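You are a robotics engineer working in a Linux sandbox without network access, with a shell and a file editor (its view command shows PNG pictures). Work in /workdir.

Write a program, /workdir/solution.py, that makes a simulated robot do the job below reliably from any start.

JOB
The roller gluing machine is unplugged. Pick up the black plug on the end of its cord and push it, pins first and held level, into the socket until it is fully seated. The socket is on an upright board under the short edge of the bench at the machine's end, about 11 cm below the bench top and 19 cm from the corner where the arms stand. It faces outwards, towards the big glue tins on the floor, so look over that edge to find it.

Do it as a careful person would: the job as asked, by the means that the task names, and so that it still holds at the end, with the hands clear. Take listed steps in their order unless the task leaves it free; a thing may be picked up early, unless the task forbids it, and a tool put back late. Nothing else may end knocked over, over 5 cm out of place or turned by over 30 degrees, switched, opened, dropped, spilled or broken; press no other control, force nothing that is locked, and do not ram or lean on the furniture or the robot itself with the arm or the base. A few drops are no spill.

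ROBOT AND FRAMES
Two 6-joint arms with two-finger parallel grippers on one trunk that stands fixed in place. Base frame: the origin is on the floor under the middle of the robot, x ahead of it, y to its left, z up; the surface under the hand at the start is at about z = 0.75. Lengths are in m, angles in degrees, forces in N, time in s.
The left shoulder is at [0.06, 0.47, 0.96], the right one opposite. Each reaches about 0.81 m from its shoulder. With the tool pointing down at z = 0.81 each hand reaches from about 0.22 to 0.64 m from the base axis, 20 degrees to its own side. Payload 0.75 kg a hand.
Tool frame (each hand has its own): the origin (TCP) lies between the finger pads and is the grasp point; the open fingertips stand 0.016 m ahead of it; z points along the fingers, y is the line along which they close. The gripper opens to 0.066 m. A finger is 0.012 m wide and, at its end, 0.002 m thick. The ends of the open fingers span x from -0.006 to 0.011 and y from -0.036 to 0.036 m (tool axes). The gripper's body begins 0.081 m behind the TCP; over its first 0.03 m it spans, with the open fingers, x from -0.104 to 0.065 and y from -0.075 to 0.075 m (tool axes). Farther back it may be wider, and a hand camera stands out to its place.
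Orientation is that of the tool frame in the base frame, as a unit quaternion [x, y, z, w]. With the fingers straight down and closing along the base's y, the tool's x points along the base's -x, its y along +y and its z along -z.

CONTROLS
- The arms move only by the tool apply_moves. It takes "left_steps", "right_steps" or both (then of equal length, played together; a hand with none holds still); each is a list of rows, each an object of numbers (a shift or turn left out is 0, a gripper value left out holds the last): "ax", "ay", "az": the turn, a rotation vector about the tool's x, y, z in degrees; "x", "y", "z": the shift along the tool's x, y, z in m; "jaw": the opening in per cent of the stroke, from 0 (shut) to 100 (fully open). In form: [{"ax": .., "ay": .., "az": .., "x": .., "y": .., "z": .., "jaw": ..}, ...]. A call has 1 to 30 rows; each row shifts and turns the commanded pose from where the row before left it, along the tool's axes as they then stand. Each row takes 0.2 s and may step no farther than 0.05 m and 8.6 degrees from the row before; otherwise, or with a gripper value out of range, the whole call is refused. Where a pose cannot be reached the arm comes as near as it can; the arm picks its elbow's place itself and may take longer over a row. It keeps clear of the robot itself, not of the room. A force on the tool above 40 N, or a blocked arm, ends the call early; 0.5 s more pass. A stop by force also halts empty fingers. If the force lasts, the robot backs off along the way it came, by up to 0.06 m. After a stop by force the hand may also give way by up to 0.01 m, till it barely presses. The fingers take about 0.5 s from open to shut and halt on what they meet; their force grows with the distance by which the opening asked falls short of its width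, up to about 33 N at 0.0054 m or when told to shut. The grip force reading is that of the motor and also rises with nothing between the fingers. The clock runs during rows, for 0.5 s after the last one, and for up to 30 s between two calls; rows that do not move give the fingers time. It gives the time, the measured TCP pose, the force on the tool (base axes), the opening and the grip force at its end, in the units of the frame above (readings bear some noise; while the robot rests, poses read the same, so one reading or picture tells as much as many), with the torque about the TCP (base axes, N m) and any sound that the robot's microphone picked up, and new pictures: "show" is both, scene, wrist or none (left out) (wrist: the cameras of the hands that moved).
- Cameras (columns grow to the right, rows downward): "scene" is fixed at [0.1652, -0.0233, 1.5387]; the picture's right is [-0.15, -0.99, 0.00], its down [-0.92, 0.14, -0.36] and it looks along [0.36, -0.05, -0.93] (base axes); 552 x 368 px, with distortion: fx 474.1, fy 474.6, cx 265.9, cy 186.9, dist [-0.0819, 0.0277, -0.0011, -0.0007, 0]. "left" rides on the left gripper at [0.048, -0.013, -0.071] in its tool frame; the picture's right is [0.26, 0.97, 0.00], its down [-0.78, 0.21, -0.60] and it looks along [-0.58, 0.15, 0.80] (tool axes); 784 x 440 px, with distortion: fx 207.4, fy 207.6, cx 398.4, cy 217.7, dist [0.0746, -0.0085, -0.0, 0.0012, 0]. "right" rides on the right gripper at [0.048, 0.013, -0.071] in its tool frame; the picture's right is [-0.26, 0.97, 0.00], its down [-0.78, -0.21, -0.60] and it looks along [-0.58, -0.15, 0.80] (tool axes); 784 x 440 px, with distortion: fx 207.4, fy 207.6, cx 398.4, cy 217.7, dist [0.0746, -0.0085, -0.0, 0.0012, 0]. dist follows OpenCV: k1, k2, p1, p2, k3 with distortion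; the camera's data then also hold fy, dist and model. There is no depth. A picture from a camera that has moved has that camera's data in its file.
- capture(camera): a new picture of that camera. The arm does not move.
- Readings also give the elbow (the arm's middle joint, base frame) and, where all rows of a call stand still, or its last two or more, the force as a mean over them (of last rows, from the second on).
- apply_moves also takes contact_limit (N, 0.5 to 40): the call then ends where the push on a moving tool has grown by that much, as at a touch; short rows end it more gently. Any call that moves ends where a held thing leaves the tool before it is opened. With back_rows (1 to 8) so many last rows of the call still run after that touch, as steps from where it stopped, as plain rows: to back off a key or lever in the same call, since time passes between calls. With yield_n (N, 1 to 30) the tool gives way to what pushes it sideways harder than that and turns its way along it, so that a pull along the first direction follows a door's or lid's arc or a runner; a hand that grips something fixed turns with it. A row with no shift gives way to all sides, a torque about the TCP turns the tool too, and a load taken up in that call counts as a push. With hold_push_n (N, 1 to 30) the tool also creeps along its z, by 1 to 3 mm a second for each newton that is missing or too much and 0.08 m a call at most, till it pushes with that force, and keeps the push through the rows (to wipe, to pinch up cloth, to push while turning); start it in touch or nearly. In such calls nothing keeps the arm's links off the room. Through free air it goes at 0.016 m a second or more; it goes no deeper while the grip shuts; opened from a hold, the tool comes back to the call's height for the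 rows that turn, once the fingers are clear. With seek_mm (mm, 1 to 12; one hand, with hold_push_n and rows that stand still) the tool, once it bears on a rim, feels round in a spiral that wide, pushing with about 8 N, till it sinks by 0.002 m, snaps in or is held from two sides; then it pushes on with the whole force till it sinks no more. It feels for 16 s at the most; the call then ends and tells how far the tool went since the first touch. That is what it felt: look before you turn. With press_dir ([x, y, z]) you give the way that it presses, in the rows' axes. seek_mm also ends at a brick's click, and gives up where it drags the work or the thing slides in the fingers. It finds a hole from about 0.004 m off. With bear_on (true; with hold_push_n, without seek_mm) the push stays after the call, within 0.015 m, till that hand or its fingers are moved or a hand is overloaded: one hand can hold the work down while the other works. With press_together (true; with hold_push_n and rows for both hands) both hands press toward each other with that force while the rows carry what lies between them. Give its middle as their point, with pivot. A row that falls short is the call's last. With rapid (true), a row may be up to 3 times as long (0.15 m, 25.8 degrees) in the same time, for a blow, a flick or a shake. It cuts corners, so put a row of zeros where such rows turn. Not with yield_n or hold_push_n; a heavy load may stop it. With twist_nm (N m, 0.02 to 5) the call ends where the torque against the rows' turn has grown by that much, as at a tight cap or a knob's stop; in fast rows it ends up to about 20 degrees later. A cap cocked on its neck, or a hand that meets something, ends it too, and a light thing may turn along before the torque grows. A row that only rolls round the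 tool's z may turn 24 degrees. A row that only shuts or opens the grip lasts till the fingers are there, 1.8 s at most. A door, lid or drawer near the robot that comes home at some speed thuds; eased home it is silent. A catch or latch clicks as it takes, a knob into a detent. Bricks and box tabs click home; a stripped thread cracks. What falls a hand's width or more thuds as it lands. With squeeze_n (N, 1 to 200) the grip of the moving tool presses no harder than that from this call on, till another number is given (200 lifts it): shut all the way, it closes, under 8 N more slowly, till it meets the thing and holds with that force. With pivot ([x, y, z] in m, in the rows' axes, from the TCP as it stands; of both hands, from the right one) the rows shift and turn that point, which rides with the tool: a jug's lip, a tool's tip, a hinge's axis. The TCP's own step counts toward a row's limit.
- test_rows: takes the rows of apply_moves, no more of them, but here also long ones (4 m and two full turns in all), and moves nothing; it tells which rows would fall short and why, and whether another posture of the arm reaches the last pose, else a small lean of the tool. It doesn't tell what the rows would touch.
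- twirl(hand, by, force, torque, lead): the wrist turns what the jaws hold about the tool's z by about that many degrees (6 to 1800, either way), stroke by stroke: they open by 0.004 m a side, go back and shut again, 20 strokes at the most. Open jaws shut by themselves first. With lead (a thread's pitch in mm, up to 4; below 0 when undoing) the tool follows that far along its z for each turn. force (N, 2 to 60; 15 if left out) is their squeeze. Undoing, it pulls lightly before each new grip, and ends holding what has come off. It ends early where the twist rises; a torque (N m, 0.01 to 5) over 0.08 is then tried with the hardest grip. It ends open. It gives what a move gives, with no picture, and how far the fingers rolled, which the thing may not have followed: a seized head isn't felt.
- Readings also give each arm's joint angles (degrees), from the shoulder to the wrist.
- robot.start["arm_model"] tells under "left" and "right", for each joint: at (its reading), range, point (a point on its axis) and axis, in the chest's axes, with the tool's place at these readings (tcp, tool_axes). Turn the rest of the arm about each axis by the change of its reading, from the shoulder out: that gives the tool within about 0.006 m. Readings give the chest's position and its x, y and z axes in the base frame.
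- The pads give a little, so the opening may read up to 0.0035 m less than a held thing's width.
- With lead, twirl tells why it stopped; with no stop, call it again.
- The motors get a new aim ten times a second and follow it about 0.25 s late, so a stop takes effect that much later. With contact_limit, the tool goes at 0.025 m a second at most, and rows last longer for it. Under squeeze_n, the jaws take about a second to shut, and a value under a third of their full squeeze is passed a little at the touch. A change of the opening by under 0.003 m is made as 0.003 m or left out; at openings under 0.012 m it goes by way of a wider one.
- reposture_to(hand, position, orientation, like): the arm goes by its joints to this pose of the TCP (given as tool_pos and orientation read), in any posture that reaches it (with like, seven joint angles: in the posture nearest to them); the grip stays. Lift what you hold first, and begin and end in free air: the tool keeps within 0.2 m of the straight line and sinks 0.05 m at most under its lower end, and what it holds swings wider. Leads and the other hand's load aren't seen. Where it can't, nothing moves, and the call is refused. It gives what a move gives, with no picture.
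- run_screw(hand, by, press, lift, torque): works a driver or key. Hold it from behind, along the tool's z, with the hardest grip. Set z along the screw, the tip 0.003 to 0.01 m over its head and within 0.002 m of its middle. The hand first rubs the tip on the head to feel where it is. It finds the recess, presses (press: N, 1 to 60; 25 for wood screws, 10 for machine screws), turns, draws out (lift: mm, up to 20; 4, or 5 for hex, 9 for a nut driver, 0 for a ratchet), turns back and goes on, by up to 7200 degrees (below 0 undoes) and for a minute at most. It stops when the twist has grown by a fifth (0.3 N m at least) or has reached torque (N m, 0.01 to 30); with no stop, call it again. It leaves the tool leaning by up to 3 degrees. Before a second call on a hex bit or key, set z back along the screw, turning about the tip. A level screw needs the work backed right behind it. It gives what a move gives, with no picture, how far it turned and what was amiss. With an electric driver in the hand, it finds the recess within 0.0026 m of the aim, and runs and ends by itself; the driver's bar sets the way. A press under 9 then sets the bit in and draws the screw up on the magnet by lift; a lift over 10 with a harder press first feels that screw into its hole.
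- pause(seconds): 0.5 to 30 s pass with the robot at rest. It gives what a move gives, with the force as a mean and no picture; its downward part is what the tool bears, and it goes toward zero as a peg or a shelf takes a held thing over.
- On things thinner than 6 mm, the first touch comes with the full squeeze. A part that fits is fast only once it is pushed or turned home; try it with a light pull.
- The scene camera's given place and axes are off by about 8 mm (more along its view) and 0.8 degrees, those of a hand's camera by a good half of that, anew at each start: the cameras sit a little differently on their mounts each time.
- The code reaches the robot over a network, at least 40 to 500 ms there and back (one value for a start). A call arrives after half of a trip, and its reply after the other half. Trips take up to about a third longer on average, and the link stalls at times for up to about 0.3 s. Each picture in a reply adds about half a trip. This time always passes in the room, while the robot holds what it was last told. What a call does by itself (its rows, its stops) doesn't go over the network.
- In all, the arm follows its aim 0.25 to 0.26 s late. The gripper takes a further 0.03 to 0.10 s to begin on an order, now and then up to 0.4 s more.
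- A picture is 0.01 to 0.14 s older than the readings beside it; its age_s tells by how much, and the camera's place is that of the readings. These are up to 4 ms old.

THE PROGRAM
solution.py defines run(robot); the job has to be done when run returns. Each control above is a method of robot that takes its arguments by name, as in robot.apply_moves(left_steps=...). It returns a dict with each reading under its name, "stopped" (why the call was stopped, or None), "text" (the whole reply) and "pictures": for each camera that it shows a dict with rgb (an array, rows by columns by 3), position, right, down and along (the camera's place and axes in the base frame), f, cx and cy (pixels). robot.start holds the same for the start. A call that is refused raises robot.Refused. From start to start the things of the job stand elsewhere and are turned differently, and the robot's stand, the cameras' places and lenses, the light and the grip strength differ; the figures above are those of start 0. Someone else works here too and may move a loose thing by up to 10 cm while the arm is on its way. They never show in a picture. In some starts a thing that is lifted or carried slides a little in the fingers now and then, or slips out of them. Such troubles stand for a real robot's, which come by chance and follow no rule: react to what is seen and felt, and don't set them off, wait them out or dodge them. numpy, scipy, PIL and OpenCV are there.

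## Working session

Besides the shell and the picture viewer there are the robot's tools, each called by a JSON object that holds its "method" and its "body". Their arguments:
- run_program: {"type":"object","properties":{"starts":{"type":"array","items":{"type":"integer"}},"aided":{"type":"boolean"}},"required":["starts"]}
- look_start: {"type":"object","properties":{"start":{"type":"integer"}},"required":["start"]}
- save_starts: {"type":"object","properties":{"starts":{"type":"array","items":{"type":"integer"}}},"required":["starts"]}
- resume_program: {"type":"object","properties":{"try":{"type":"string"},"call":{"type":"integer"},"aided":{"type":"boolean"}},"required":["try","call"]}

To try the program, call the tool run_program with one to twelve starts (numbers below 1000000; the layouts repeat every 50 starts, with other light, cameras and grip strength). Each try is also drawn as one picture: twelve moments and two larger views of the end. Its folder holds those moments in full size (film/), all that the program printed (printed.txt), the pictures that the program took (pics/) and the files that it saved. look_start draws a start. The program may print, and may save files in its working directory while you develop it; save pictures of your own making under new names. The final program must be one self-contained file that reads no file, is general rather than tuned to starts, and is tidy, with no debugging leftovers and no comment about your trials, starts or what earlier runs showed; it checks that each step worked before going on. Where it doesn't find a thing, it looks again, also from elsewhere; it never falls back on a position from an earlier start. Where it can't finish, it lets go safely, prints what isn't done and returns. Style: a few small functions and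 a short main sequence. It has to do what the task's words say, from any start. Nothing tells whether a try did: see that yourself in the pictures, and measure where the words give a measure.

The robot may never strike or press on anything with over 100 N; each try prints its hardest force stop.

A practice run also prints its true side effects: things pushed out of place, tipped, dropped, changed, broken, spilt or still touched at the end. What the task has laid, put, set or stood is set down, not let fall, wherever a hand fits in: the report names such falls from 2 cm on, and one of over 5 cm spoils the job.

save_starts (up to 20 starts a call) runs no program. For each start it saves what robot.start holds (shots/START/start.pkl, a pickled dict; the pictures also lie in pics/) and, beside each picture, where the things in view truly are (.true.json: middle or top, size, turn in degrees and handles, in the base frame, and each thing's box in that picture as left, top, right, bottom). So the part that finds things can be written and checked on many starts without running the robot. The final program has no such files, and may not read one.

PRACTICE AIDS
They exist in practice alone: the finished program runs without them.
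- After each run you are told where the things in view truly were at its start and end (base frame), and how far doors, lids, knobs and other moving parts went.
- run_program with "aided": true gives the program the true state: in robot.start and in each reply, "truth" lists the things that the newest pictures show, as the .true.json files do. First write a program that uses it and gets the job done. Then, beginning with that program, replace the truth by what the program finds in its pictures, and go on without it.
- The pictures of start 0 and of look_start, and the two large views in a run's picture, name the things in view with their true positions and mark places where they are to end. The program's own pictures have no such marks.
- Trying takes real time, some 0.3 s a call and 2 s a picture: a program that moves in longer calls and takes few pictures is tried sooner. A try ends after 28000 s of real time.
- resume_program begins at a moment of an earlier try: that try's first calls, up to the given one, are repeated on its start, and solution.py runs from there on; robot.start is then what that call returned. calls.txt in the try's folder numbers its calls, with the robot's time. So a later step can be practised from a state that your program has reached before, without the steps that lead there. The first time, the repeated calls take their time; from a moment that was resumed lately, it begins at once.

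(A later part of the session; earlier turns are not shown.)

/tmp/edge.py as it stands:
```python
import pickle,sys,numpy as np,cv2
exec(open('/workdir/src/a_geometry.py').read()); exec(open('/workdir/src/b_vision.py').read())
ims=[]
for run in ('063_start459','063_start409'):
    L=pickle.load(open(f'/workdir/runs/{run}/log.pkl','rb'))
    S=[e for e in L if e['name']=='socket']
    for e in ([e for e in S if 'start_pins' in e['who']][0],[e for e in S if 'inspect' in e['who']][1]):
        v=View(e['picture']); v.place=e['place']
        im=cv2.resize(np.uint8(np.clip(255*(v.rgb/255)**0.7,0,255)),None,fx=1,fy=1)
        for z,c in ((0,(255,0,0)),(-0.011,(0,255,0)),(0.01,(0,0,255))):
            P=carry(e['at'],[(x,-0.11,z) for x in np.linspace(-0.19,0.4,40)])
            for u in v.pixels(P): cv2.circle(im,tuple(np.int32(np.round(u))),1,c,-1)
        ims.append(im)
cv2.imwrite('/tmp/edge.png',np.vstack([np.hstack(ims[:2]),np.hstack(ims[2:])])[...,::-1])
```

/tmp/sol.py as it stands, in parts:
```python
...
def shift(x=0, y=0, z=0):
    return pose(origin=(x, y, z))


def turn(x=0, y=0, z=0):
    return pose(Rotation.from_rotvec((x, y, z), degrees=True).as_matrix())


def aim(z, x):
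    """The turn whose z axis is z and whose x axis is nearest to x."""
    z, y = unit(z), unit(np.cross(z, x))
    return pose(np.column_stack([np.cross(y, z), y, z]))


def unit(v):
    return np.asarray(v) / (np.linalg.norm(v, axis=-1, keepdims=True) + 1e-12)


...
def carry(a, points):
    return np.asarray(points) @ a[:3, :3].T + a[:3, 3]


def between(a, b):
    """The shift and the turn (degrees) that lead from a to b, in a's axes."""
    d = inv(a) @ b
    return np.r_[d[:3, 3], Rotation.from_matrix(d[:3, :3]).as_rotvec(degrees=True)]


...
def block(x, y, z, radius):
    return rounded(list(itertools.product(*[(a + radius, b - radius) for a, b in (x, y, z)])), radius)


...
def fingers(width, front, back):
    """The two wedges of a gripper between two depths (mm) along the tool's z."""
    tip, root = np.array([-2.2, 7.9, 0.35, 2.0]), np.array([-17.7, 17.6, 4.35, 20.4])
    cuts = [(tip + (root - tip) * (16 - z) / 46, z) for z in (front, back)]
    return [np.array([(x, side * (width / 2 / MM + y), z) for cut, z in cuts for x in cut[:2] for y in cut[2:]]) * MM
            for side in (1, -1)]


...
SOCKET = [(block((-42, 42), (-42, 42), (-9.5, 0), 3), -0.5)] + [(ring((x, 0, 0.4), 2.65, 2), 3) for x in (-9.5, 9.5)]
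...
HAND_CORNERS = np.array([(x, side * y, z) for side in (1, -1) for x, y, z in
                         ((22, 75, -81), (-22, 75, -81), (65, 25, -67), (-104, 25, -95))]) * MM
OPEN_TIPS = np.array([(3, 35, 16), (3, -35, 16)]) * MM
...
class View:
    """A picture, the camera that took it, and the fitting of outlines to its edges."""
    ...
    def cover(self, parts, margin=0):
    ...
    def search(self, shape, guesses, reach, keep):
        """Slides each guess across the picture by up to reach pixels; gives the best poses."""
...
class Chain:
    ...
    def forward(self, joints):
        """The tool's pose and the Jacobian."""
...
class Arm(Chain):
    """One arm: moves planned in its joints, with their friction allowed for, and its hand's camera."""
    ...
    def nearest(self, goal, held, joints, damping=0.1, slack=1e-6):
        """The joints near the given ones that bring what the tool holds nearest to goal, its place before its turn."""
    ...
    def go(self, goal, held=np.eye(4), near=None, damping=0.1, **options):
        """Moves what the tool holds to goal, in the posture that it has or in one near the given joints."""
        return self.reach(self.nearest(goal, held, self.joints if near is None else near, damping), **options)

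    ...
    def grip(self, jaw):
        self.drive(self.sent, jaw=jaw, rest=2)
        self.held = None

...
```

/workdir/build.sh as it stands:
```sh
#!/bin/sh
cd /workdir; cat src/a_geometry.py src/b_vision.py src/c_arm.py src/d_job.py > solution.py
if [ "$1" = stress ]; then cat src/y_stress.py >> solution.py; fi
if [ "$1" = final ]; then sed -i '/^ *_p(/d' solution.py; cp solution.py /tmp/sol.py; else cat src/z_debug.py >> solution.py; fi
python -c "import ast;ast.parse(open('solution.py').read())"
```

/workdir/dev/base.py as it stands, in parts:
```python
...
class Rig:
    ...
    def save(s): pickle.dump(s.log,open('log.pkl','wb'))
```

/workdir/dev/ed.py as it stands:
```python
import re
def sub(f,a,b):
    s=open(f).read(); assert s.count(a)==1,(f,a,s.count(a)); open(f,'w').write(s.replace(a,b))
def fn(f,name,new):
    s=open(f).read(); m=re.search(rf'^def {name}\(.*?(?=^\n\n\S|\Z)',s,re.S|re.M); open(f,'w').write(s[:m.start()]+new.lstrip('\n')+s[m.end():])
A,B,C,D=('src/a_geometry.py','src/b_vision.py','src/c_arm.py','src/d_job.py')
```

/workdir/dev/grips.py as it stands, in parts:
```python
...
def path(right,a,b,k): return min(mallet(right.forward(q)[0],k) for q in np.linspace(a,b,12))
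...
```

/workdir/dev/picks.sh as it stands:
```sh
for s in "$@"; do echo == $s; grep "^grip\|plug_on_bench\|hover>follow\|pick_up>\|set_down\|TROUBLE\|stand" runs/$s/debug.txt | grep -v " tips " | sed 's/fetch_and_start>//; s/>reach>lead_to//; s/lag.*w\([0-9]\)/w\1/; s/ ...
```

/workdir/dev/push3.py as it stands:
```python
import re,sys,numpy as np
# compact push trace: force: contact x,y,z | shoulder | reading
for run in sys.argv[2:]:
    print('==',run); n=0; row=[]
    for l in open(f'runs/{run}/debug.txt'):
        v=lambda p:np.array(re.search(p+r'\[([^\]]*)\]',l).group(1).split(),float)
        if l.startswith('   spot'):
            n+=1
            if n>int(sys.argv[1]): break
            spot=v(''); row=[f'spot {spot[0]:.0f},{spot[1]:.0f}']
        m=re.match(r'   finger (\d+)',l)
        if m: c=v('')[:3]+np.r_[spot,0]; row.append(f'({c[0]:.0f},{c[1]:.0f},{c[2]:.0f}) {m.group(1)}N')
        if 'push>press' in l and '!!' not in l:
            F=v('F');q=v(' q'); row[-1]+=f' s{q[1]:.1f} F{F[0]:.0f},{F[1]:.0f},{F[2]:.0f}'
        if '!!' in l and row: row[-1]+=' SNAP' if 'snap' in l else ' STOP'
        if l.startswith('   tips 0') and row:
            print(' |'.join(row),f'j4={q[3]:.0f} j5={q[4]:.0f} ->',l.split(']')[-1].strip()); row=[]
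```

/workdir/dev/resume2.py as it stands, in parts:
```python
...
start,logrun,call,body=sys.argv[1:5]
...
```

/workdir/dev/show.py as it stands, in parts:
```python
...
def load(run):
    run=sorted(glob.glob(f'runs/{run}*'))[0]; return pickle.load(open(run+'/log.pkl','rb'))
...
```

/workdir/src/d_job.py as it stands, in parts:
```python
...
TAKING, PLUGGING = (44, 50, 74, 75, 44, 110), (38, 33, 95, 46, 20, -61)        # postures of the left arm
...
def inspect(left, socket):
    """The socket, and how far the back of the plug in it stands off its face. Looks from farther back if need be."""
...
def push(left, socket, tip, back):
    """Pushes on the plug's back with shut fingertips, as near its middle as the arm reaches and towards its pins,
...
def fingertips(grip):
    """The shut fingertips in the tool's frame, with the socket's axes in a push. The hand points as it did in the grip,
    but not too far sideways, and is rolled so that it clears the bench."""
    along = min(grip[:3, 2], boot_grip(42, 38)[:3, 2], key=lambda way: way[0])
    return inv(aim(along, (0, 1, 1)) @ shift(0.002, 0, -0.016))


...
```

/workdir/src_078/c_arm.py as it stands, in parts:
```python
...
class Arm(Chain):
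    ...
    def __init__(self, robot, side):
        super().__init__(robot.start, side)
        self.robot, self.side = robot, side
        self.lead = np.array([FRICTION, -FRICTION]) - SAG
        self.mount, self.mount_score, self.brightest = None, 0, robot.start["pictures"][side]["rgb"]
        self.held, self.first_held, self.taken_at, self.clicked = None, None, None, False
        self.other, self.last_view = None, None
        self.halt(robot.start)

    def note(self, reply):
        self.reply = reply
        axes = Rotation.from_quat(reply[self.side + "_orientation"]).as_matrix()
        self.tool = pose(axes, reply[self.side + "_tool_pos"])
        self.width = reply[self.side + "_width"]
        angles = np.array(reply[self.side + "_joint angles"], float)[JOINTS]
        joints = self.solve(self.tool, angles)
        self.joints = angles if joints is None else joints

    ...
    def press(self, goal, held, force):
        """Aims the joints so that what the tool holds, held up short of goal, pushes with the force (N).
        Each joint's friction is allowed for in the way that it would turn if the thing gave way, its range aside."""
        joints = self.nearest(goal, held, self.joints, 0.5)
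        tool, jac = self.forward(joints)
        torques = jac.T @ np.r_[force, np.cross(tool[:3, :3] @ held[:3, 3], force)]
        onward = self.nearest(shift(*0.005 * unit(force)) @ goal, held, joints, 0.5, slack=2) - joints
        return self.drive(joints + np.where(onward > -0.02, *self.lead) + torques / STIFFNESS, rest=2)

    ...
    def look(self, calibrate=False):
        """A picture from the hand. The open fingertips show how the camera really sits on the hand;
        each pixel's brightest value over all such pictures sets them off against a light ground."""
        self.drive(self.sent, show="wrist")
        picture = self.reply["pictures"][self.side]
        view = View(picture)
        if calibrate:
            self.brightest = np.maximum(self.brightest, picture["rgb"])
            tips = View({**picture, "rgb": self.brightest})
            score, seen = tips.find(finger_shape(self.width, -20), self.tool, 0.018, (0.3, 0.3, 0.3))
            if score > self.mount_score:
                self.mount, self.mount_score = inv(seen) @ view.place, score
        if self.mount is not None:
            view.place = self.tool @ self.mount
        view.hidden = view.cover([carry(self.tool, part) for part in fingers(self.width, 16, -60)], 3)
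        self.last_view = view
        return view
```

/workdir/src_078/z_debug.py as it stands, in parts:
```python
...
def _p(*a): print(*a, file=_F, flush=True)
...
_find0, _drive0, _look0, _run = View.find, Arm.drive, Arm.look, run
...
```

```bash
cd /workdir && python dev/push3.py 8 083_start809 | cut -c1-420;  python dev/push3.py 1 069_start359 069_start409 069_start509 | cut -c1-420
```

```text
== 083_start809
spot -4,-6 |(-6,-7,34) 6N s69.8 F-5,6,11 |(-8,-7,31) 12N s70.1 F-4,12,15 |(-8,-5,30) 17N s70.4 F-7,16,15 |(-9,-5,28) 20N s70.4 F-7,21,18 |(-9,-5,28) 22N s70.6 F-7,22,18 |(-8,-5,28) 24N s70.7 F-9,24,18 |(-7,-5,28) 26N s70.8 F-10,27,18 |(-6,-5,29) 28N s70.8 F-10,30,17 |(-6,-5,29) 30N s70.8 F-11,32,16 j4=52 j5=12 -> 
spot -4,-8 |(-5,-9,34) 6N s69.8 F-6,5,10 |(-9,-8,30) 12N s70.1 F-8,12,14 |(-9,-6,30) 17N s70.5 F-11,17,15 |(-9,-4,30) 20N s70.7 F-15,24,16 |(-6,-6,31) 22N s70.7 F-16,29,15 |(-6,-6,32) 24N STOP s70.8 F-18,32,15 j4=40 j5=13 -> 
spot -4,-7 |(-7,-10,33) 6N s69.5 F-10,9,13 |(-11,-6,33) 12N s70.1 F-12,15,13 |(-11,-3,33) 17N s70.3 F-15,26,15 |(-10,-3,34) 20N STOP s70.4 F-18,31,15 j4=38 j5=13 -> 
== 069_start359
spot -4,-5 |(-6,-4,40) 6N s70.0 F-7,8,12 |(-9,-2,36) 12N s70.4 F-7,15,15 |(-8,-1,35) 17N s70.6 F-7,16,14 |(-10,-3,30) 20N s70.7 F-8,22,19 |(-5,-6,30) 22N s70.7 F-6,22,17 |(-5,-5,29) 24N s70.9 F-7,23,18 |(-5,-6,28) 26N SNAP s70.9 F-7,23,17 j4=40 j5=6 -> T-18/90
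== 069_start409
spot -4,-6 |(-5,-5,37) 6N s69.8 F-8,8,13 |(-6,-4,34) 12N s70.1 F-9,13,14 |(-7,-5,30) 17N s70.4 F-9,18,18 |(-5,-4,30) 20N s70.5 F-12,20,18 |(-5,-5,29) 22N s70.6 F-14,24,18 |(-5,-4,29) 24N s70.7 F-10,22,17 |(-5,-5,27) 26N SNAP s70.8 F-12,24,16 j4=33 j5=6 -> T-19/91
== 069_start509
spot -4,-5 |(-3,-4,37) 6N s70.4 F-6,9,14 |(-5,-1,34) 12N s70.7 F-7,14,15 |(-5,-3,30) 17N s70.7 F-4,18,16 |(-2,-5,30) 20N s70.8 F-2,20,14 |(-2,-6,29) 22N s70.8 F-4,22,18 |(-2,-6,29) 24N s70.9 F-2,22,15 |(-2,-5,29) 26N s71.0 F-4,22,16 |(-2,-6,26) 28N SNAP s71.3 F-4,25,18 j4=52 j5=7 -> T-19/90
```

```bash
cd /workdir && cat > /tmp/body.py <<'E'
    left.sent = left.joints + np.array([-0.3, -2.2, 0.8, 3.2, -0.6, -3.4])
    tip = fingertips(grip)
    # the right hand's camera looks along the bench's edge
    target = np.array([0.47, -0.05, 0.76]); d = unit(np.array([1, 0.12, -0.55]))
    right.go(shift(*target - 0.17 * d) @ aim(d, (0, 0, -1)) @ turn(y=18), near=(45, 40, 70, 0, 20, 0), damping=0.01, jaw=100)
    relax = left.relax
    def spy():
        robot.capture(camera="scene"); robot.capture(camera="right"); relax()
    left.relax = spy
    left.go(socket @ shift(z=0.056), tip, near=PLUGGING, stride=0.01, damping=0.01)
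    socket, back = inspect(left, socket)
    push(left, socket, tip, back)
    socket, back = inspect(left, socket)
    print(left.clicked, round(back * 1000, 1))
E
python dev/resume2.py 809 081_start809 94 /tmp/body.py; python - <<'E'
import pickle,numpy as np,sys
sys.path.insert(0,'/tmp'); from sol import *
class R: pass
r=R(); r.start=pickle.load(open('/workdir/shots/809/start.pkl','rb')); a=Arm(r,'right')
target = np.array([0.47, -0.05, 0.76]); d = unit(np.array([1, 0.12, -0.55]))
g=shift(*target - 0.17 * d) @ aim(d, (0, 0, -1)) @ turn(y=18)
q=a.nearest(g,np.eye(4),(45,40,70,0,20,0),0.01); print(q.round(),between(g,a.forward(q)[0]).round(3)); print(carry(g,HAND_CORNERS).round(3), carry(g,OPEN_TIPS).round(3))
E
```

```text
[ 72.  28. 107. -63.  44. 112.] [-0.     0.    -0.     0.015  0.032 -0.011]
[[ 0.242 -0.002  0.885]
 [ 0.274  0.002  0.915]
 [ 0.226 -0.054  0.846]
 [ 0.329 -0.042  0.982]
 [ 0.26  -0.151  0.885]
 [ 0.291 -0.147  0.915]
 [ 0.232 -0.104  0.846]
 [ 0.335 -0.091  0.982]] [[ 0.326 -0.032  0.828]
 [ 0.335 -0.101  0.828]]
```

{"method": "resume_program", "body": {"try": "081_start809", "call": 94}}

```text
start 809: the program ran to its end; ended at 190 s after 19 calls; force stops 0; side effects: none; picture: runs/084_start809/film.png
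truly, at the start (base frame, m): roller gluing machine plug middle [0.523, -0.136, 0.771], turned -85.0 degrees; socket middle [0.53, -0.052, 0.64], turned -180.0 degrees; wooden mallet middle [0.794, -0.366, 0.804], turned 151.0 degrees; white work tray middle [0.665, -0.435, 0.765], turned 90.0 degrees; tangle of rubber bands middle [0.715, -0.17, 0.769], turned 105.0 degrees; tangle of rubber bands middle [0.737, -0.254, 0.769], turned 105.0 degrees; tangle of rubber bands middle [0.759, -0.335, 0.769], turned 105.0 degrees; rubber band tin middle [0.766, -0.245, 0.769], turned 105.0 degrees; tangle of rubber bands middle [0.773, -0.155, 0.769], turned 105.0 degrees; tangle of rubber bands middle [0.795, -0.237, 0.769], turned 105.0 degrees; roller gluing machine cord middle [0.634, -0.053, 0.658]
truly, at the end (base frame, m): roller gluing machine plug middle [0.53, -0.038, 0.64], turned 2.0 degrees; socket middle [0.53, -0.052, 0.64], turned -180.0 degrees; roller gluing machine cord middle [0.66, -0.026, 0.685]; tangle of rubber bands middle [0.715, -0.17, 0.769], turned 105.0 degrees; tangle of rubber bands middle [0.773, -0.155, 0.769], turned 105.0 degrees; tangle of rubber bands middle [0.737, -0.254, 0.769], turned 105.0 degrees; rubber band tin middle [0.766, -0.245, 0.769], turned 105.0 degrees; tangle of rubber bands middle [0.795, -0.237, 0.769], turned 105.0 degrees; wooden mallet middle [0.794, -0.366, 0.804], turned 151.0 degrees; red tin cap middle [0.394, 0.327, 0.359], turned 93.0 degrees
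True 25.4
```

```bash
cd /workdir && python dev/push3.py 8 084_start809 | cut -c1-420; ls runs/084_start809/pics | grep png | tail -6; python - <<'E'
from PIL import Image
import glob
d='/workdir/runs/084_start809/pics/'
s=Image.open(sorted(glob.glob(d+'*scene.png'))[-1]); r=Image.open(sorted(glob.glob(d+'*right.png'))[-1])
W=Image.new('RGB',(1500,660)); W.paste(s.crop((140,20,320,240)).resize((540,660),Image.LANCZOS).point(lambda v:255*(v/255)**0.6),(0,0))
W.paste(r.rotate(180).crop((200,170,600,440)).resize((960,648),Image.LANCZOS).point(lambda v:255*(v/255)**0.6),(540,0)); W.save('/tmp/a.png')
E
```

```text
== 084_start809
spot -4,-6 |(-4,-7,31) 6N s69.7 F-3,6,11 |(-7,-7,29) 12N s69.8 F-2,12,15 |(-8,-5,29) 17N s70.1 F-1,14,17 |(-9,-3,28) 20N s70.6 F-3,17,18 |(-11,-0,26) 22N s70.9 F-5,21,19 |(-12,-0,24) 24N s71.0 F-4,23,17 |(-10,-2,23) 26N SNAP s71.1 F-3,23,15 j4=71 j5=7 -> 
118_left.png
121_left.png
134_scene.png
135_right.png
139_left.png
```

View /tmp/a.png

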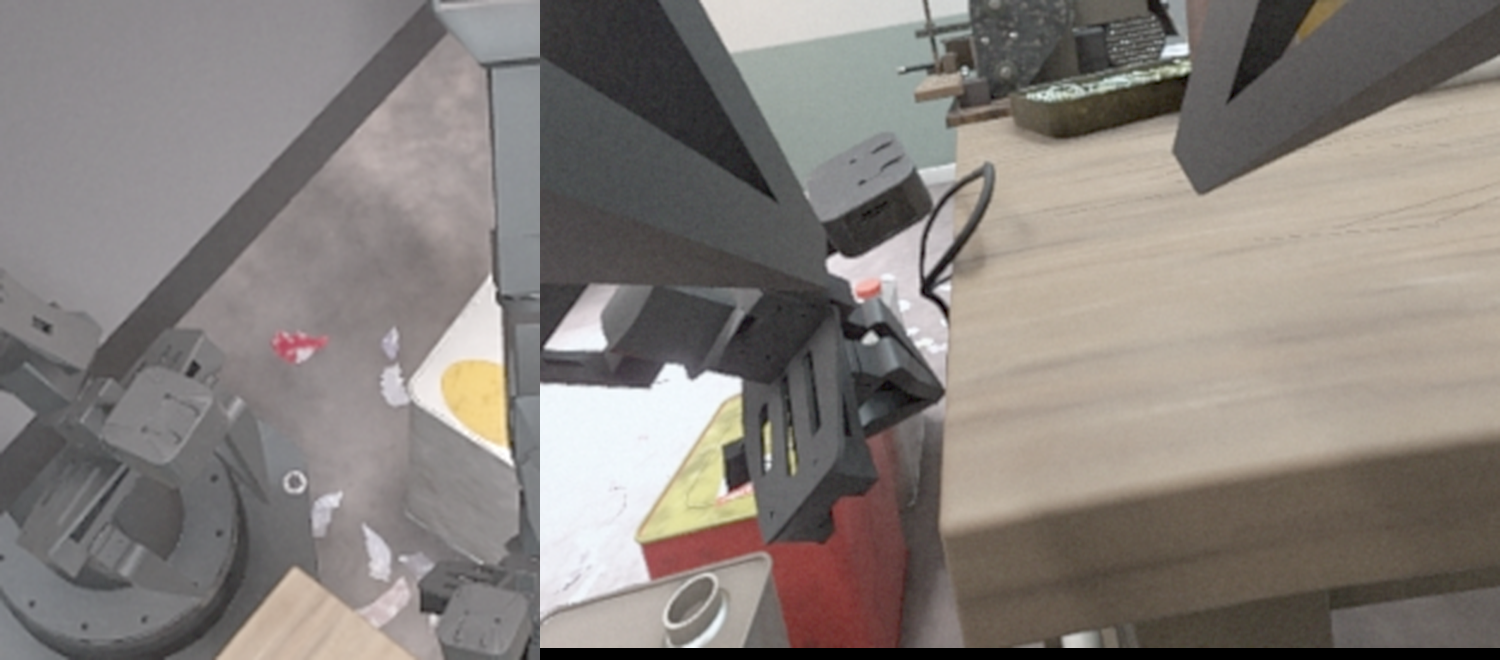

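```bash
cd /workdir && cat > dev/farpush.py <<'E'
import re,sys,glob,numpy as np
for run in [d for a in sys.argv[1:] for d in sorted(glob.glob(f'runs/{a}_start*'))]:
    try: L=open(run+'/debug.txt').read().split('\n')
    except: continue
    rows=[];n=0
    for l in L:
        v=lambda p:np.array(re.search(p+r'\[([^\]]*)\]',l).group(1).split(),float)
        if l.startswith('   spot'): n+=1; spot=v(''); end=''; F=None; extra=l.split(']')[-1]
        m=re.match(r'   finger (\d+)',l)
        if m: c=v('')[:3]+np.r_[spot,0]; f=m.group(1)
        if 'push>press' in l and '!!' not in l:
            q=v(' q')
            if F is None or v('F')[1]>5: F=v('F')
        if '!!' in l and 'push' in l: end='SNAP' if 'snap' in l or end=='SNAP' else 'stop'
        if 'push>relax' in l and '!!' not in l and F is not None and (np.abs(spot).max()>2 or extra):
            print(f"{run[5:].replace('_start',':')} #{n} spot{spot[0]:4.0f}{spot[1]:4.0f}{extra} at{c[0]:4.0f}{c[1]:4.0f}{c[2]:3.0f} {f}N s{q[1]:.1f} F{F[0]:4.0f}{F[1]:3.0f}{F[2]:3.0f} j{q[3]:4.0f}{q[4]:3.0f} {end}")
E
python dev/farpush.py 065 069 070 077 078 083 084
```

```text
065:306 #1 spot   0   0 0 at   4  -5 28 20N s61.8 F  -6 26 12 j 115 13 SNAP
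065:315 #1 spot   0 -10 0 at   2 -13 28 24N s60.5 F  -7 34 17 j  98 12 stop
065:319 #1 spot   0 -10 1 at  -1  -8 25 26N s61.8 F -10 33 17 j  92 15 SNAP
065:322 #1 spot -10  -0 0 at -11   1 28 24N s61.7 F  -8 35 16 j  90 12 stop
065:323 #1 spot -10   0 1 at  -2  -5 29 24N s60.6 F  -3 26 14 j  88 10 SNAP
065:324 #1 spot  -5  -7 0 at   0 -13 28 22N s59.9 F  -4 28 15 j  98 12 SNAP
065:330 #1 spot  -5  -7 1 at   1 -11 27 26N s60.3 F  -4 30 14 j 110 10 SNAP
065:334 #1 spot  -5  -7 0.5 at  -2  -8 28 26N s60.5 F  -1 29 15 j  93 10 SNAP
069:309 #1 spot  -4  -6 at  -4  -6 29 30N s70.9 F  -1 29 16 j  75  8 
069:309 #2 spot  -4  -7 at  -8  -5 26 30N s70.7 F  -4 25 19 j  66  7 
069:309 #3 spot  -4  -8 at  -8  -6 26 26N s70.7 F  -4 23 20 j  73  6 SNAP
069:329 #1 spot  -2  -3 at  -2  -8 28 30N s69.6 F  -7 19 17 j  37  2 
069:329 #2 spot  -4  -5 at  -4  -9 26 30N s69.5 F -10 16 16 j  32  2 SNAP
069:359 #1 spot  -4  -5 at  -5  -6 28 26N s70.9 F  -7 23 17 j  40  6 SNAP
069:409 #1 spot  -4  -6 at  -5  -5 27 26N s70.8 F -12 24 16 j  33  6 SNAP
069:459 #1 spot  -4  -8 at  -5  -7 32 22N s70.3 F  -1 37 18 j -40 -4 stop
069:459 #2 spot  -4  -9 at  -3 -14 26 28N s70.3 F   0 33 12 j -35 -4 stop
069:459 #3 spot  -4 -10 at  -2 -16 27 28N s70.2 F  -0 35 13 j -26 -4 stop
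069:459 #4 spot  -4 -10 at  -4 -14 30 22N s70.2 F   1 24  9 j -28 -2 SNAP
069:509 #1 spot  -4  -5 at  -2  -6 26 28N s71.3 F  -4 25 18 j  52  7 SNAP
070:609 #1 spot  -4  -8 at  -6  -9 35 17N s70.2 F  -6 33 14 j -30 -2 stop
070:609 #2 spot  -4 -10 at  -5 -16 29 20N s69.8 F  -6 33 13 j -21 -2 stop
070:609 #3 spot  -4 -10 at -11 -13 27 20N s69.6 F -13 36 14 j  -1 -1 stop
070:609 #4 spot  -4 -10 at -12 -11 29 20N s69.7 F  -7 37 15 j -20 -0 stop
070:609 #5 spot  -4 -10 at  -4 -13 29 30N s70.4 F   3 25  9 j -45 -3 SNAP
077:659 #1 spot  -4  -6 at  -9  -7 26 30N s70.1 F -12 18 19 j  36  2 
077:659 #2 spot  -4  -9 at  -8  -6 26 26N s70.6 F -18 23 18 j  29  4 SNAP
078:629 #1 spot  -2  -4 at   1 -11 27 30N s69.5 F   1 16  8 j  31  2 
078:629 #2 spot  -4  -6 at  -4 -10 23 30N s69.5 F -12 15 14 j  31  1 SNAP
083:809 #1 spot  -4  -6 at  -6  -5 29 30N s70.8 F -11 32 16 j  52 12 
083:809 #2 spot  -4  -8 at  -6  -6 32 24N s70.8 F -18 32 15 j  40 13 stop
083:809 #3 spot  -4  -7 at -10  -3 34 20N s70.4 F -18 31 15 j  38 13 stop
```

```bash
cd /workdir && cat dev/clear.py | head -30; cat runs/084_start809/pics/135_right.json; grep -n "push>press\|push>spy\|push>relax" runs/084_start809/debug.txt | tail -3 | cut -c1-200; grep "inspect socket" runs/084_start809/debug.txt | cut -c1-120; python - <<'E'
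from PIL import Image
r=Image.open('/workdir/runs/084_start809/pics/135_right.png')
r.rotate(180).crop((260,210,420,410)).resize((800,1000),Image.LANCZOS).point(lambda v:min(255,300*(v/255)**0.55)).save('/tmp/a.png')
E
```

```text
import sys,pickle,re
args=sys.argv[1:]
exec(open('dev/edge.py').read().split('for g in')[0].replace("exec(open('src/d_job.py').read())","exec(open('/tmp/sol.py').read().split('def run(')[0])"))
boot=hand('left',0.005)
np.set_printoptions(precision=1,suppress=True,linewidth=200)
for run in args:
    LOG=pickle.load(open(f'runs/{run}/log.pkl','rb'))
    L=open(f'runs/{run}/debug.txt').read().split('\n')
    print(run)
    sock=None
    for e in LOG:
        if e['name']=='socket' and 'start_pins' in e['who']: sock=e['at']
        if e['name']=='plug' and ('line_up' in e['who'] or 'urge' in e['who']):
            r=e['reply']; tool=pose(Rotation.from_quat(r['left_orientation']).as_matrix(),r['left_tool_pos'])
            t=e['truth']['roller gluing machine plug']; s=e['truth']['socket']
            depth=(t['centre'][1]-s['centre'][1])*1000-33
            T=inv(sock)@tool; z=T[:3,2]
            rise=np.degrees(np.arcsin(z[1])); swing=np.degrees(np.arctan2(z[0],-z[2]))
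            if depth<3: print(' ',e['call'],'urge' in e['who'],'depth %.0f'%depth,'gap %.1f %s'%gap(T,boot),'tcp',T[:3,3]*1000,'rise %.1f swing %.1f'%(rise,swing),'roll %.1f'%np.degrees(np.arcsin(T[1,1])))
{"position": [0.2373, -0.0683, 0.857], "right": [0.0598, 0.9845, 0.1648], "down": [0.1755, -0.1729, 0.9691], "along": [0.9827, -0.029, -0.1831], "f": 207.4, "cx": 398.4, "cy": 217.7, "fy": 207.6, "dist": [0.0746, -0.0085, -0.0, 0.0012, 0], "model": "radial", "age_s": 0.048}22:  !! 13 push>press>drive None snap []
23:  c13 push>press left p[506.2 -17.3 653.6] q[  45.5   71.1   62.2   71.2    7.2 -109.2] lag[ 3.9 -1.1 -0.8  5.7  1.4 -5.6] w0.0 F[-2.8 23.3 15. ] {'rest': 2}
24:  c16 push>spy>relax left p[508.5 -13.8 653.8] q[  45.2   70.8   62.6   70.6    7.  -108.7] lag[ 0.2 -0.9 -0.2  0.6 -0.  -0.6] w0.0 F[-2.7  4.4  5.4] {'rest': 1}
c3 t168 #0 inspect socket 0.70 at [517.2 -49.5 637.6] [-38.5 -86.2 -31.4] d [ 2.6 -7.9  0.8 -0.1 -0.2 -0.8] (0.1s) 
c19 t190 #1 inspect socket 0.76 at [513.8 -53.6 634. ] [-36.6 -86.6 -29.6] d [-3.   3.2 -4.7 -0.3 -0.1  0.3] (0.1s) 
```

View /tmp/a.png

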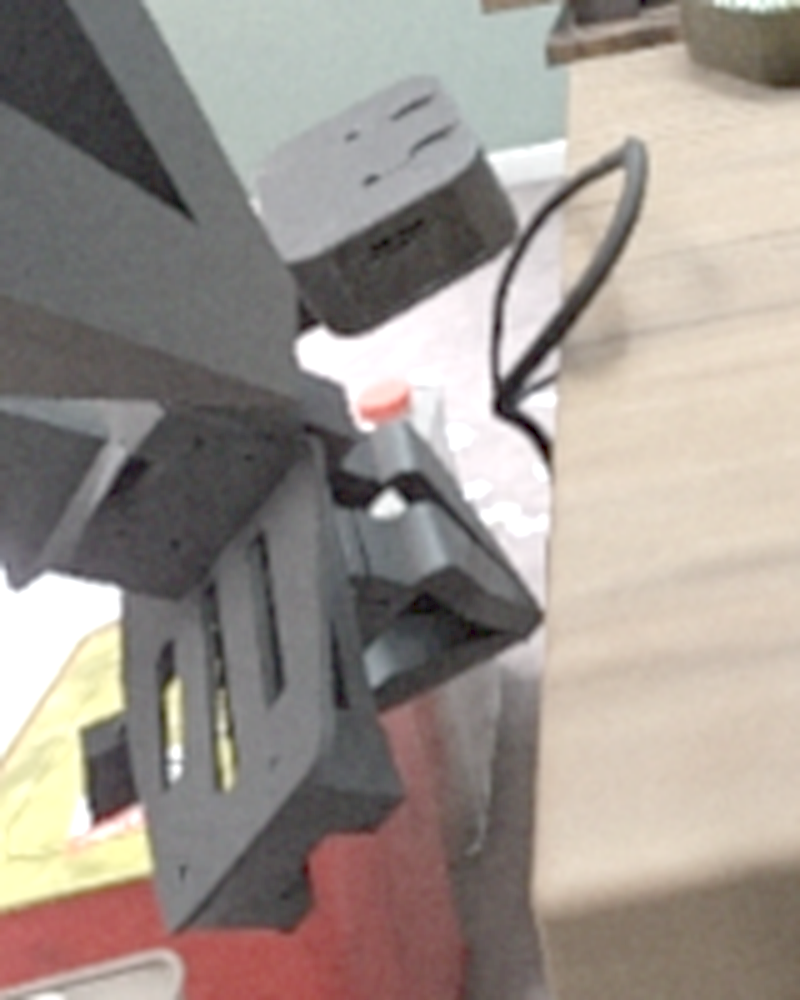

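```bash
cd /workdir && for r in 083_start809 084_start809; do grep "push>press left\|push>go>reach>lead_to left\|inspect socket\|  tips" runs/$r/debug.txt | sed 's/reach>lead_to//; s/{.*//; s/ left//; s/ w0.0//; s/  */ /g; s/ d \[.*//' | head -38; done
```

```text
c2 t164 #0 inspect socket 0.69 at [515. -53.2 636.8] [-35.3 -86. -28.1]
 tips 0.74 [ -0.8 0.2 -13.5 -1.5 0.4 0.6] 
 c4 push>go> p[506.3 -9. 655.6] q[ 45.5 69.6 65.1 79.2 5.2 -117.4] lag[-0.1 0.4 0.1 7.5 0. -8. ] F[-3.8 5.9 13.6] 
 c5 push>press p[504.5 -11.4 655.3] q[ 45.4 69.8 64.6 77.5 6.4 -116. ] lag[ 0.1 0.1 0. 1.6 0.7 -1.8] F[-4.7 5.5 10.8] 
 c6 push>press p[504.2 -11.5 653.4] q[ 45.4 70.1 64.1 71.7 6.6 -109.9] lag[ 1.4 -0.2 -0.1 6. 0.4 -6.3] F[-4.5 12.3 14.8] 
 c7 push>press p[502.9 -13.9 653.3] q[ 45.4 70.4 63.4 68.1 7.6 -106.7] lag[ 1.9 -0.4 -0.5 3.8 0.9 -3.8] F[-7.1 16.2 15.4] 
 c8 push>press p[503.4 -14.1 653.3] q[ 45.4 70.4 63.1 65.6 7.7 -104. ] lag[ 2.6 -0.5 -0.9 3.1 0.7 -3.1] F[-6.6 20.8 17.5] 
 c9 push>press p[504.2 -14.2 653.2] q[ 45.3 70.6 62.7 62.2 8. -100.7] lag[ 3. -0.6 -0.8 4. 0.8 -3.9] F[-7.3 22.1 17.6] 
 c10 push>press p[505. -14.1 653.3] q[ 45.2 70.7 62.3 59.5 8.4 -97.9] lag[ 3.2 -0.7 -1. 3.5 1.2 -3.4] F[-9.4 24.2 17.6] 
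 c11 push>press p[506.4 -13.7 653.8] q[ 44.9 70.8 61.7 56.9 9.4 -95.5] lag[ 3.7 -0.8 -0.9 3.6 1. -3.4] F[-10. 26.8 18.4] 
 c12 push>press p[507.2 -13. 654.3] q[ 44.6 70.8 61.2 54.1 10.5 -92.9] lag[ 4. -0.9 -1. 4. 1. -3.7] F[-10.5 29.7 16.6] 
 c13 push>press p[506.7 -12.5 654.1] q[ 44.4 70.8 60.9 52.4 11.6 -91.4] lag[ 4.3 -0.9 -1.1 3.2 0.8 -2.8] F[-10.7 31.7 15.8] 
 c15 push>go> p[503.2 12.7 664. ] q[ 42.9 66.1 67.8 49.5 12.6 -89.3] lag[-0.4 -2.4 0.9 0.9 0. -1.2] F[ 9.4 -7.7 -16.7] 
c17 t186 #1 inspect socket 0.77 at [513.8 -50.8 631.5] [-30.1 -86.6 -23. ]
 tips 0.8 [ -0.3 0. -14.8 -0.6 -0.2 0.9] 
c19 t190 #2 inspect socket 0.66 at [512.4 -53.2 633.4] [-29.6 -86.5 -22.5]
 tips 0.75 [ -0.7 -0.1 -13.8 -1.1 0.5 0.7] 
 c21 push>go> p[504.4 -9.5 655.1] q[ 45.7 69.6 64.2 52. 6. -90.5] lag[-0. 0.4 0.3 5.4 -0.8 -5.5] F[-6.5 2.8 13. ] 
 c22 push>press p[501. -12.3 653.7] q[ 46. 69.8 63.7 50.1 6.7 -88.7] lag[ 0.1 0.2 0.3 2. -0.1 -2. ] F[-6.2 4.9 9.5] 
 c23 push>press p[500.9 -12.4 652.1] q[ 46.1 70.1 63.4 46.2 6.7 -84.4] lag[ 1.4 -0.1 0. 4.1 -0.4 -4.2] F[-8.1 11.6 14.1] 
 c24 push>press p[501. -12.6 649.9] q[ 46.1 70.5 62.7 41.9 7.1 -80.4] lag[ 1.9 -0.5 -0.3 4.6 0.4 -4.3] F[-11.4 17. 15.3] 
 c25 push>press p[503.7 -12.1 651.4] q[ 45.4 70.7 61.4 40.8 9.7 -79.3] lag[ 2.7 -0.7 -0.5 1.8 0.1 -1.6] F[-14.6 24.4 16. ] 
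 c26 push>press p[504.8 -11.1 652.3] q[ 45. 70.7 60.5 38.9 11.9 -77.6] lag[ 3. -0.8 -0.6 2.7 0. -2.5] F[-15.9 29.2 15.2] 
 c27 push>press p[506.3 -9.9 652.9] q[ 44.5 70.8 60. 39.8 13. -79. ] lag[ 1.1 -0.8 3. 2.2 -6. -1.6] F[-18.1 32.5 15. ] 
 c29 push>go> p[509.5 13.8 672.1] q[ 41. 67.4 60.3 35.7 25.1 -76.7] lag[ 0.7 -3.7 5.4 2.3 -6.4 -2.1] F[ 14.7 -12.8 -14.5] 
c31 t208 #3 inspect socket 0.82 at [515.7 -45.5 629.6] [-29.5 -86.3 -22.7]
 tips 0.8 [ -0.6 -0.2 -14.6 -0.7 0.2 0.8] 
c33 t214 #4 inspect socket 0.67 at [513. -55.8 637.2] [-40.3 -86. -33.6]
 tips 0.75 [ -0.5 0.3 -14.2 -1.2 0.4 0.9] 
 c35 push>go> p[503.2 -9.3 652. ] q[ 45.2 70. 63.8 59.5 7.7 -97.2] lag[ 0.8 -0.1 2.2 41.8 -3.6 -41.7] F[-5.7 3.6 7.2] 
 c36 push>go> p[506.6 -13.1 662.3] q[ 45. 69.2 63.6 61.1 8.3 -99.1] lag[ 1.1 -2.8 3.1 40.3 -4.3 -39.8] F[ 6.1 -2.8 -13.6] 
 c37 push>go> p[503.2 -12. 658.8] q[ 45.2 69.3 64.1 60.7 8.1 -98.4] lag[ 1. 0.7 2.7 40.7 -4.3 -40.5] F[1.7 0.5 2.1] 
 c38 push>press p[499.5 -12. 655.5] q[ 45.5 69.5 63.3 47.3 9.4 -85.2] lag[ 1.5 0.3 1.8 14.5 -5.3 -13.9] F[-10. 9.1 12.6] 
 c39 push>press p[500.3 -11.6 652.5] q[ 45.6 70.1 62.3 41.3 9.9 -79.3] lag[ 2.5 -0.1 1.7 7.5 -5.3 -6.7] F[-11.5 15.4 13. ] 
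 c40 push>press p[501.1 -11. 652.5] q[ 45.1 70.3 61.2 39.5 12.1 -77.6] lag[ 3.5 -0.4 1. 4.2 -5.1 -3.5] F[-15.1 25.9 14.7] 
 c41 push>press p[501.7 -9.4 651.9] q[ 44.9 70.4 60.7 37.6 13.4 -75.9] lag[ 0.5 -0.4 1.7 1.4 -3.2 -1.1] F[-17.6 31.3 15.2] 
 c43 push>go> p[501.2 9.8 674.5] q[ 42.9 65.3 65. 35.1 18.8 -75.2] lag[ 0.2 -2.5 2.6 0.7 -2.8 -0.3] F[ 13.5 -10.9 -15.3] 
c45 t235 #5 inspect socket 0.80 at [516.1 -47.6 630. ] [-24.5 -86.1 -18. ]
c3 t168 #0 inspect socket 0.70 at [517.2 -49.5 637.6] [-38.5 -86.2 -31.4]
 tips 0.75 [ -0.5 0.2 -15.3 -1.3 0.4 0.7] 
 c5 push>go> p[507.3 -8. 655.1] q[ 45.7 69.6 65.5 90.8 4.1 -128.7] lag[-0.1 0.3 -0. 4.7 0.1 -4.9] F[-2.3 5.5 13. ] 
 c6 push>go> p[509.3 -8.2 656.4] q[ 45.4 69.7 65.2 90.7 4.4 -128.7] lag[-0.4 0.3 0.2 4.7 0.2 -4.8] F[-4.3 2.8 9.5] 
 c7 push>press p[506.8 -9.8 655.9] q[ 45.6 69.7 65.2 88. 4.6 -125.9] lag[ 0.4 0.3 -0.1 2.8 0.5 -3. ] F[-3.2 5.5 11.1] 
 c8 push>press p[505.6 -9.8 653.9] q[ 45.9 69.8 65.1 83.5 4.2 -121.1] lag[ 1.6 -0. -0.4 4.7 0.3 -4.8] F[-1.5 11.5 15.3] 
 c9 push>press p[505.2 -10.2 652.5] q[ 45.9 70.1 64.8 81.2 4.3 -118.9] lag[ 2.2 -0.2 -0.7 2.4 1. -2.4] F[-0.9 14.1 16.7] 
 c10 push>press p[503. -11.7 649.3] q[ 46. 70.6 64.4 79.3 4.7 -117.2] lag[ 2.3 -0.6 -0.8 2. 1.6 -2. ] F[-3.1 16.8 17.6] 
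 c11 push>press p[502.4 -13.5 648.9] q[ 45.7 70.9 63.7 77.7 6.3 -116.1] lag[ 3. -0.9 -1.1 1.9 1.6 -1.4] F[-5.3 21.4 18.9] 
 c12 push>press p[503.7 -14.9 650.3] q[ 45.5 71. 63.2 76.4 6.9 -114.6] lag[ 3.4 -1.1 -1.3 1.8 1.7 -1.6] F[-4.1 22.9 17.4] 
 c13 push>press p[506.2 -17.3 653.6] q[ 45.5 71.1 62.2 71.2 7.2 -109.2] lag[ 3.9 -1.1 -0.8 5.7 1.4 -5.6] F[-2.8 23.3 15. ] 
 c17 push>go> p[504.1 9.4 665. ] q[ 43.8 65.9 69.6 65.6 7.8 -104.4] lag[-0.5 -2.3 1. 4.7 0.1 -5.1] F[ 6.6 -6.7 -16.6] 
c19 t190 #1 inspect socket 0.76 at [513.8 -53.6 634. ] [-36.6 -86.6 -29.6]
 tips 0.8 [ -0.5 -0.1 -17.6 -0.7 0.2 1.1] 
```

```bash
cd /workdir && cp -r src src_081 && python - <<'E'
exec(open('dev/ed.py').read())
sub(C,'self.other, self.last_view = None, None','self.other, self.last_view, self.seen_from = None, None, None')
sub(C,'        self.last_view = view\n','        self.last_view, self.seen_from = view, self.joints\n')
sub(C,'''its range aside."""
        joints = self.nearest(goal, held, self.joints, 0.5)''','''its range aside.
        The wrist stays as it was at the last look, since the readings' errors change as it turns."""
        joints = self.nearest(goal, held, np.r_[self.joints[:3], self.seen_from[3:]], 0.5)''')
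E
cat > /tmp/spy.py <<'E'
    press = left.press
    def spy(goal, held, force):
        ok = press(goal, held, force)
        view = View(robot.capture(camera="left")["pictures"]["left"]); view.place = left.tool @ left.mount
        view.hidden = view.cover([carry(left.tool, part) for part in fingers(left.width, 16, -60)], 3) | view.cover([carry(socket, block((-22, 22), (-45, 24), (0, 34), 5))])
        score, seen = _find0(view, SOCKET, socket, 0.01, (1, 1, 1))
        c, r = between(seen, left.tool @ held)[:3] * 1000, between(socket, left.tool @ held)[:3] * 1000
        F = np.array(left.reply.get('left_mean force') or left.reply['left_force'])
        _p(f"TRUE {np.linalg.norm(force):2.0f}N seen {c.round()} ({score:.2f}) read {r.round()} s{left.joints[1]:.1f} j{left.joints[3]:.0f},{left.joints[4]:.0f} F{F.round()}", 'SNAP' * left.clicked, 'STOP' * (not ok))
        return ok
    left.press = spy
E
cat /tmp/spy.py > /tmp/body.py; cat >> /tmp/body.py <<'E'
    left.sent = left.joints + np.array([-0.3, -2.2, 0.8, 3.2, -0.6, -3.4])
    tip = fingertips(grip)
    for near, damping in ((None, 0.2), (None, 0.2), (PLUGGING, 0.01), (PLUGGING, 0.01)):
        left.go(socket @ shift(z=0.056), tip, near=near, stride=0.01, damping=damping)
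        socket, back = inspect(left, socket)
        push(left, socket, tip, back)
        socket, back = inspect(left, socket)
        print(left.clicked, round(back * 1000, 1))
        if left.clicked: break
E
python dev/resume2.py 809 081_start809 94 /tmp/body.py
```

```text
(no output)
```

{"method": "resume_program", "body": {"try": "081_start809", "call": 94}}

```text
start 809: the program ran to its end; ended at 262 s after 81 calls; force stops 1, the hardest at 40 N; side effects: none; picture: runs/085_start809/film.png
truly, at the start (base frame, m): roller gluing machine plug middle [0.523, -0.136, 0.771], turned -85.0 degrees; socket middle [0.53, -0.052, 0.64], turned -180.0 degrees; wooden mallet middle [0.794, -0.366, 0.804], turned 151.0 degrees; white work tray middle [0.665, -0.435, 0.765], turned 90.0 degrees; tangle of rubber bands middle [0.715, -0.17, 0.769], turned 105.0 degrees; tangle of rubber bands middle [0.737, -0.254, 0.769], turned 105.0 degrees; tangle of rubber bands middle [0.759, -0.335, 0.769], turned 105.0 degrees; rubber band tin middle [0.766, -0.245, 0.769], turned 105.0 degrees; tangle of rubber bands middle [0.773, -0.155, 0.769], turned 105.0 degrees; tangle of rubber bands middle [0.795, -0.237, 0.769], turned 105.0 degrees; roller gluing machine cord middle [0.634, -0.053, 0.658]
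truly, at the end (base frame, m): roller gluing machine plug middle [0.53, -0.035, 0.64], turned 2.0 degrees; socket middle [0.53, -0.052, 0.64], turned -180.0 degrees; roller gluing machine cord middle [0.66, -0.026, 0.685]; tangle of rubber bands middle [0.715, -0.17, 0.769], turned 105.0 degrees; tangle of rubber bands middle [0.773, -0.155, 0.769], turned 105.0 degrees; rubber band tin middle [0.766, -0.245, 0.769], turned 105.0 degrees; wooden mallet middle [0.794, -0.366, 0.804], turned 151.0 degrees; white work tray middle [0.665, -0.435, 0.765], turned 90.0 degrees; batch card middle [0.652, -0.62, 0.759], turned 99.0 degrees; glued block of batch cards middle [0.648, -0.625, 0.755], turned 92.0 degrees; red tin cap middle [0.394, 0.327, 0.359], turned 93.0 degrees
False 27.4
False 28.0
False 27.8
False 28.2
```

```bash
cd /workdir && grep -h "^TRUE\|spot" $(ls -d runs/*_start809 | tail -1)/debug.txt | sed 's/  */ /g; s/\.\([] ]\)/\1/g'
```

```text
 spot [-4 -8.1]
TRUE 6N seen [-9 -0 19] (0.73) read [-9 -9 27] s69.9 j27,3 F[-10 4 9] 
TRUE 12N seen [-10 -2 22] (0.74) read [-9 -8 27] s70.1 j27,3 F[-11 10 14] 
TRUE 17N seen [-10 -2 22] (0.73) read [-9 -7 27] s70.1 j31,3 F[-10 12 15] 
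TRUE 20N seen [-12 -7 30] (0.74) read [-9 -7 27] s70.2 j31,3 F[-10 13 16] 
TRUE 22N seen [-12 -6 29] (0.74) read [-10 -7 26] s70.3 j32,3 F[-14 16 18] 
TRUE 24N seen [-11 -4 25] (0.73) read [-9 -7 26] s70.3 j26,3 F[-17 21 19] 
TRUE 26N seen [-12 -6 29] (0.73) read [-9 -7 26] s70.3 j29,3 F[-18 22 21] 
TRUE 28N seen [-13 -8 32] (0.73) read [-9 -6 25] s70.5 j32,3 F[-18 21 21] 
TRUE 30N seen [-9 2 17] (0.73) read [-9 -7 25] s70.5 j33,3 F[-15 22 20] 
 spot [-4 -8.9]
TRUE 6N seen [-9 -3 20] (0.73) read [ -8 -10 30] s69.8 j17,2 F[-9 7 9] 
TRUE 12N seen [-11 -0 19] (0.73) read [-9 -7 29] s70.1 j20,3 F[-16 14 13] 
TRUE 17N seen [-13 -5 27] (0.74) read [-9 -6 29] s70.2 j20,3 F[-16 16 14] 
TRUE 20N seen [-12 -2 23] (0.73) read [-9 -6 29] s70.3 j22,3 F[-21 23 18] 
TRUE 22N seen [-9 1 20] (0.72) read [-8 -6 30] s70.4 j19,4 F[ 5 -2 -3] STOP
 spot [-4 -6.7]
TRUE 6N seen [-10 -5 23] (0.74) read [-9 -9 28] s69.3 j53,5 F[-1 2 4] 
TRUE 12N seen [-10 -5 23] (0.74) read [-9 -8 28] s69.3 j55,4 F[1 8 8] 
TRUE 17N seen [-15 -6 30] (0.73) read [-12 -5 27] s69.6 j52,4 F[-1 12 10] 
TRUE 20N seen [-17 -5 33] (0.73) read [-14 -2 25] s70.0 j50,5 F[-6 14 16] 
 spot [-4 -7]
TRUE 6N seen [-17 -10 35] (0.73) read [-13 -7 27] s69.4 j70,6 F[ 1 -0 0] 
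TRUE 12N seen [-19 -8 35] (0.74) read [-14 -3 29] s69.5 j63,4 F[-3 10 14] 
```

```bash
cd /workdir && python - <<'E'
exec(open('dev/ed.py').read())
sub(C,'''        self.width = reply[self.side + "_width"]
''','''        self.width = reply[self.side + "_width"]
        self.force = np.array(reply.get(self.side + "_mean force") or reply[self.side + "_force"])
''')
fn(D,'push','''def bear_on(left, spot, tip, way):
    """Pushes ever harder till the plug clicks. What the push is felt to gain sideways is taken off the next one."""
    first, aside = None, np.zeros(3)
    for force in (6, 12, 17, 20, 22, 24, 26, 28, 30):
        off = between(spot, left.tool @ tip)
        _p('   finger', force, off * (1e3, 1e3, 1e3, 1, 1, 1), aside, left.lead[:, 1:3].ravel())
        if np.hypot(*off[:2]) > 0.01 or not left.press(spot @ shift(z=off[2]), tip, force * way - aside) or left.clicked:
            break
        first = left.force if first is None else first
        aside += 0.5 * np.cross(way, np.cross(first - left.force, way))
    left.relax()


def push(left, socket, tip, back):
    """Pushes on the plug's back with shut fingertips, as near its middle as the arm reaches and towards its pins,
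    and backs off open."""
    farthest = left.forward(left.nearest(socket @ shift(z=back), tip, left.joints, 0.2))[0] @ tip
    spot = socket @ shift(*np.clip(between(socket, farthest)[:2], (-0.004, -0.01), 0.004))
    _p('   spot', between(socket, spot)[:2] * 1000)
    left.grip(0)
    if left.width > 0.003:
        left.grip(100)
    else:
        left.go(spot @ shift(z=back + 0.003), tip, within=0.002, stride=0.01, damping=0.2)
        bear_on(left, spot, tip, unit(carry(socket, (0, 0, -0.008)) - carry(spot, (0, 0, back))))
    left.go(shift(-0.005, 0.025, 0.01) @ left.tool, stride=0.01, damping=0.5)
    left.grip(100)
''')
E
cat > /tmp/body.py <<'E'
    left.sent = left.joints + np.array([-0.3, -2.2, 0.8, 3.2, -0.6, -3.4])
    tip = fingertips(grip)
    for near, damping in ((None, 0.2), (None, 0.2), (PLUGGING, 0.01), (PLUGGING, 0.01)):
        left.go(socket @ shift(z=0.056), tip, near=near, stride=0.01, damping=damping)
        socket, back = inspect(left, socket)
        push(left, socket, tip, back)
        socket, back = inspect(left, socket)
        print(left.clicked, round(back * 1000, 1))
        if left.clicked: break
E
python dev/resume2.py 809 081_start809 94 /tmp/body.py
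```

```text
(no output)
```

{"method": "resume_program", "body": {"try": "081_start809", "call": 94}}

```text
start 809: the program ran to its end; ended at 186 s after 17 calls; force stops 0; side effects: none; picture: runs/086_start809/film.png
truly, at the start (base frame, m): roller gluing machine plug middle [0.523, -0.136, 0.771], turned -85.0 degrees; socket middle [0.53, -0.052, 0.64], turned -180.0 degrees; wooden mallet middle [0.794, -0.366, 0.804], turned 151.0 degrees; white work tray middle [0.665, -0.435, 0.765], turned 90.0 degrees; tangle of rubber bands middle [0.715, -0.17, 0.769], turned 105.0 degrees; tangle of rubber bands middle [0.737, -0.254, 0.769], turned 105.0 degrees; tangle of rubber bands middle [0.759, -0.335, 0.769], turned 105.0 degrees; rubber band tin middle [0.766, -0.245, 0.769], turned 105.0 degrees; tangle of rubber bands middle [0.773, -0.155, 0.769], turned 105.0 degrees; tangle of rubber bands middle [0.795, -0.237, 0.769], turned 105.0 degrees; roller gluing machine cord middle [0.634, -0.053, 0.658]
truly, at the end (base frame, m): roller gluing machine plug middle [0.53, -0.037, 0.64], turned 1.0 degrees; socket middle [0.53, -0.052, 0.64], turned -180.0 degrees; roller gluing machine cord middle [0.66, -0.026, 0.685]; tangle of rubber bands middle [0.715, -0.17, 0.769], turned 105.0 degrees; tangle of rubber bands middle [0.773, -0.155, 0.769], turned 105.0 degrees; rubber band tin middle [0.766, -0.245, 0.769], turned 105.0 degrees; wooden mallet middle [0.794, -0.366, 0.804], turned 151.0 degrees; white work tray middle [0.665, -0.435, 0.765], turned 90.0 degrees; batch card middle [0.652, -0.62, 0.759], turned 99.0 degrees; glued block of batch cards middle [0.648, -0.625, 0.755], turned 92.0 degrees; red tin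 cap middle [0.394, 0.327, 0.359], turned 93.0 degrees; tangle of rubber bands middle [0.759, -0.335, 0.769], turned 105.0 degrees
True 25.3
```

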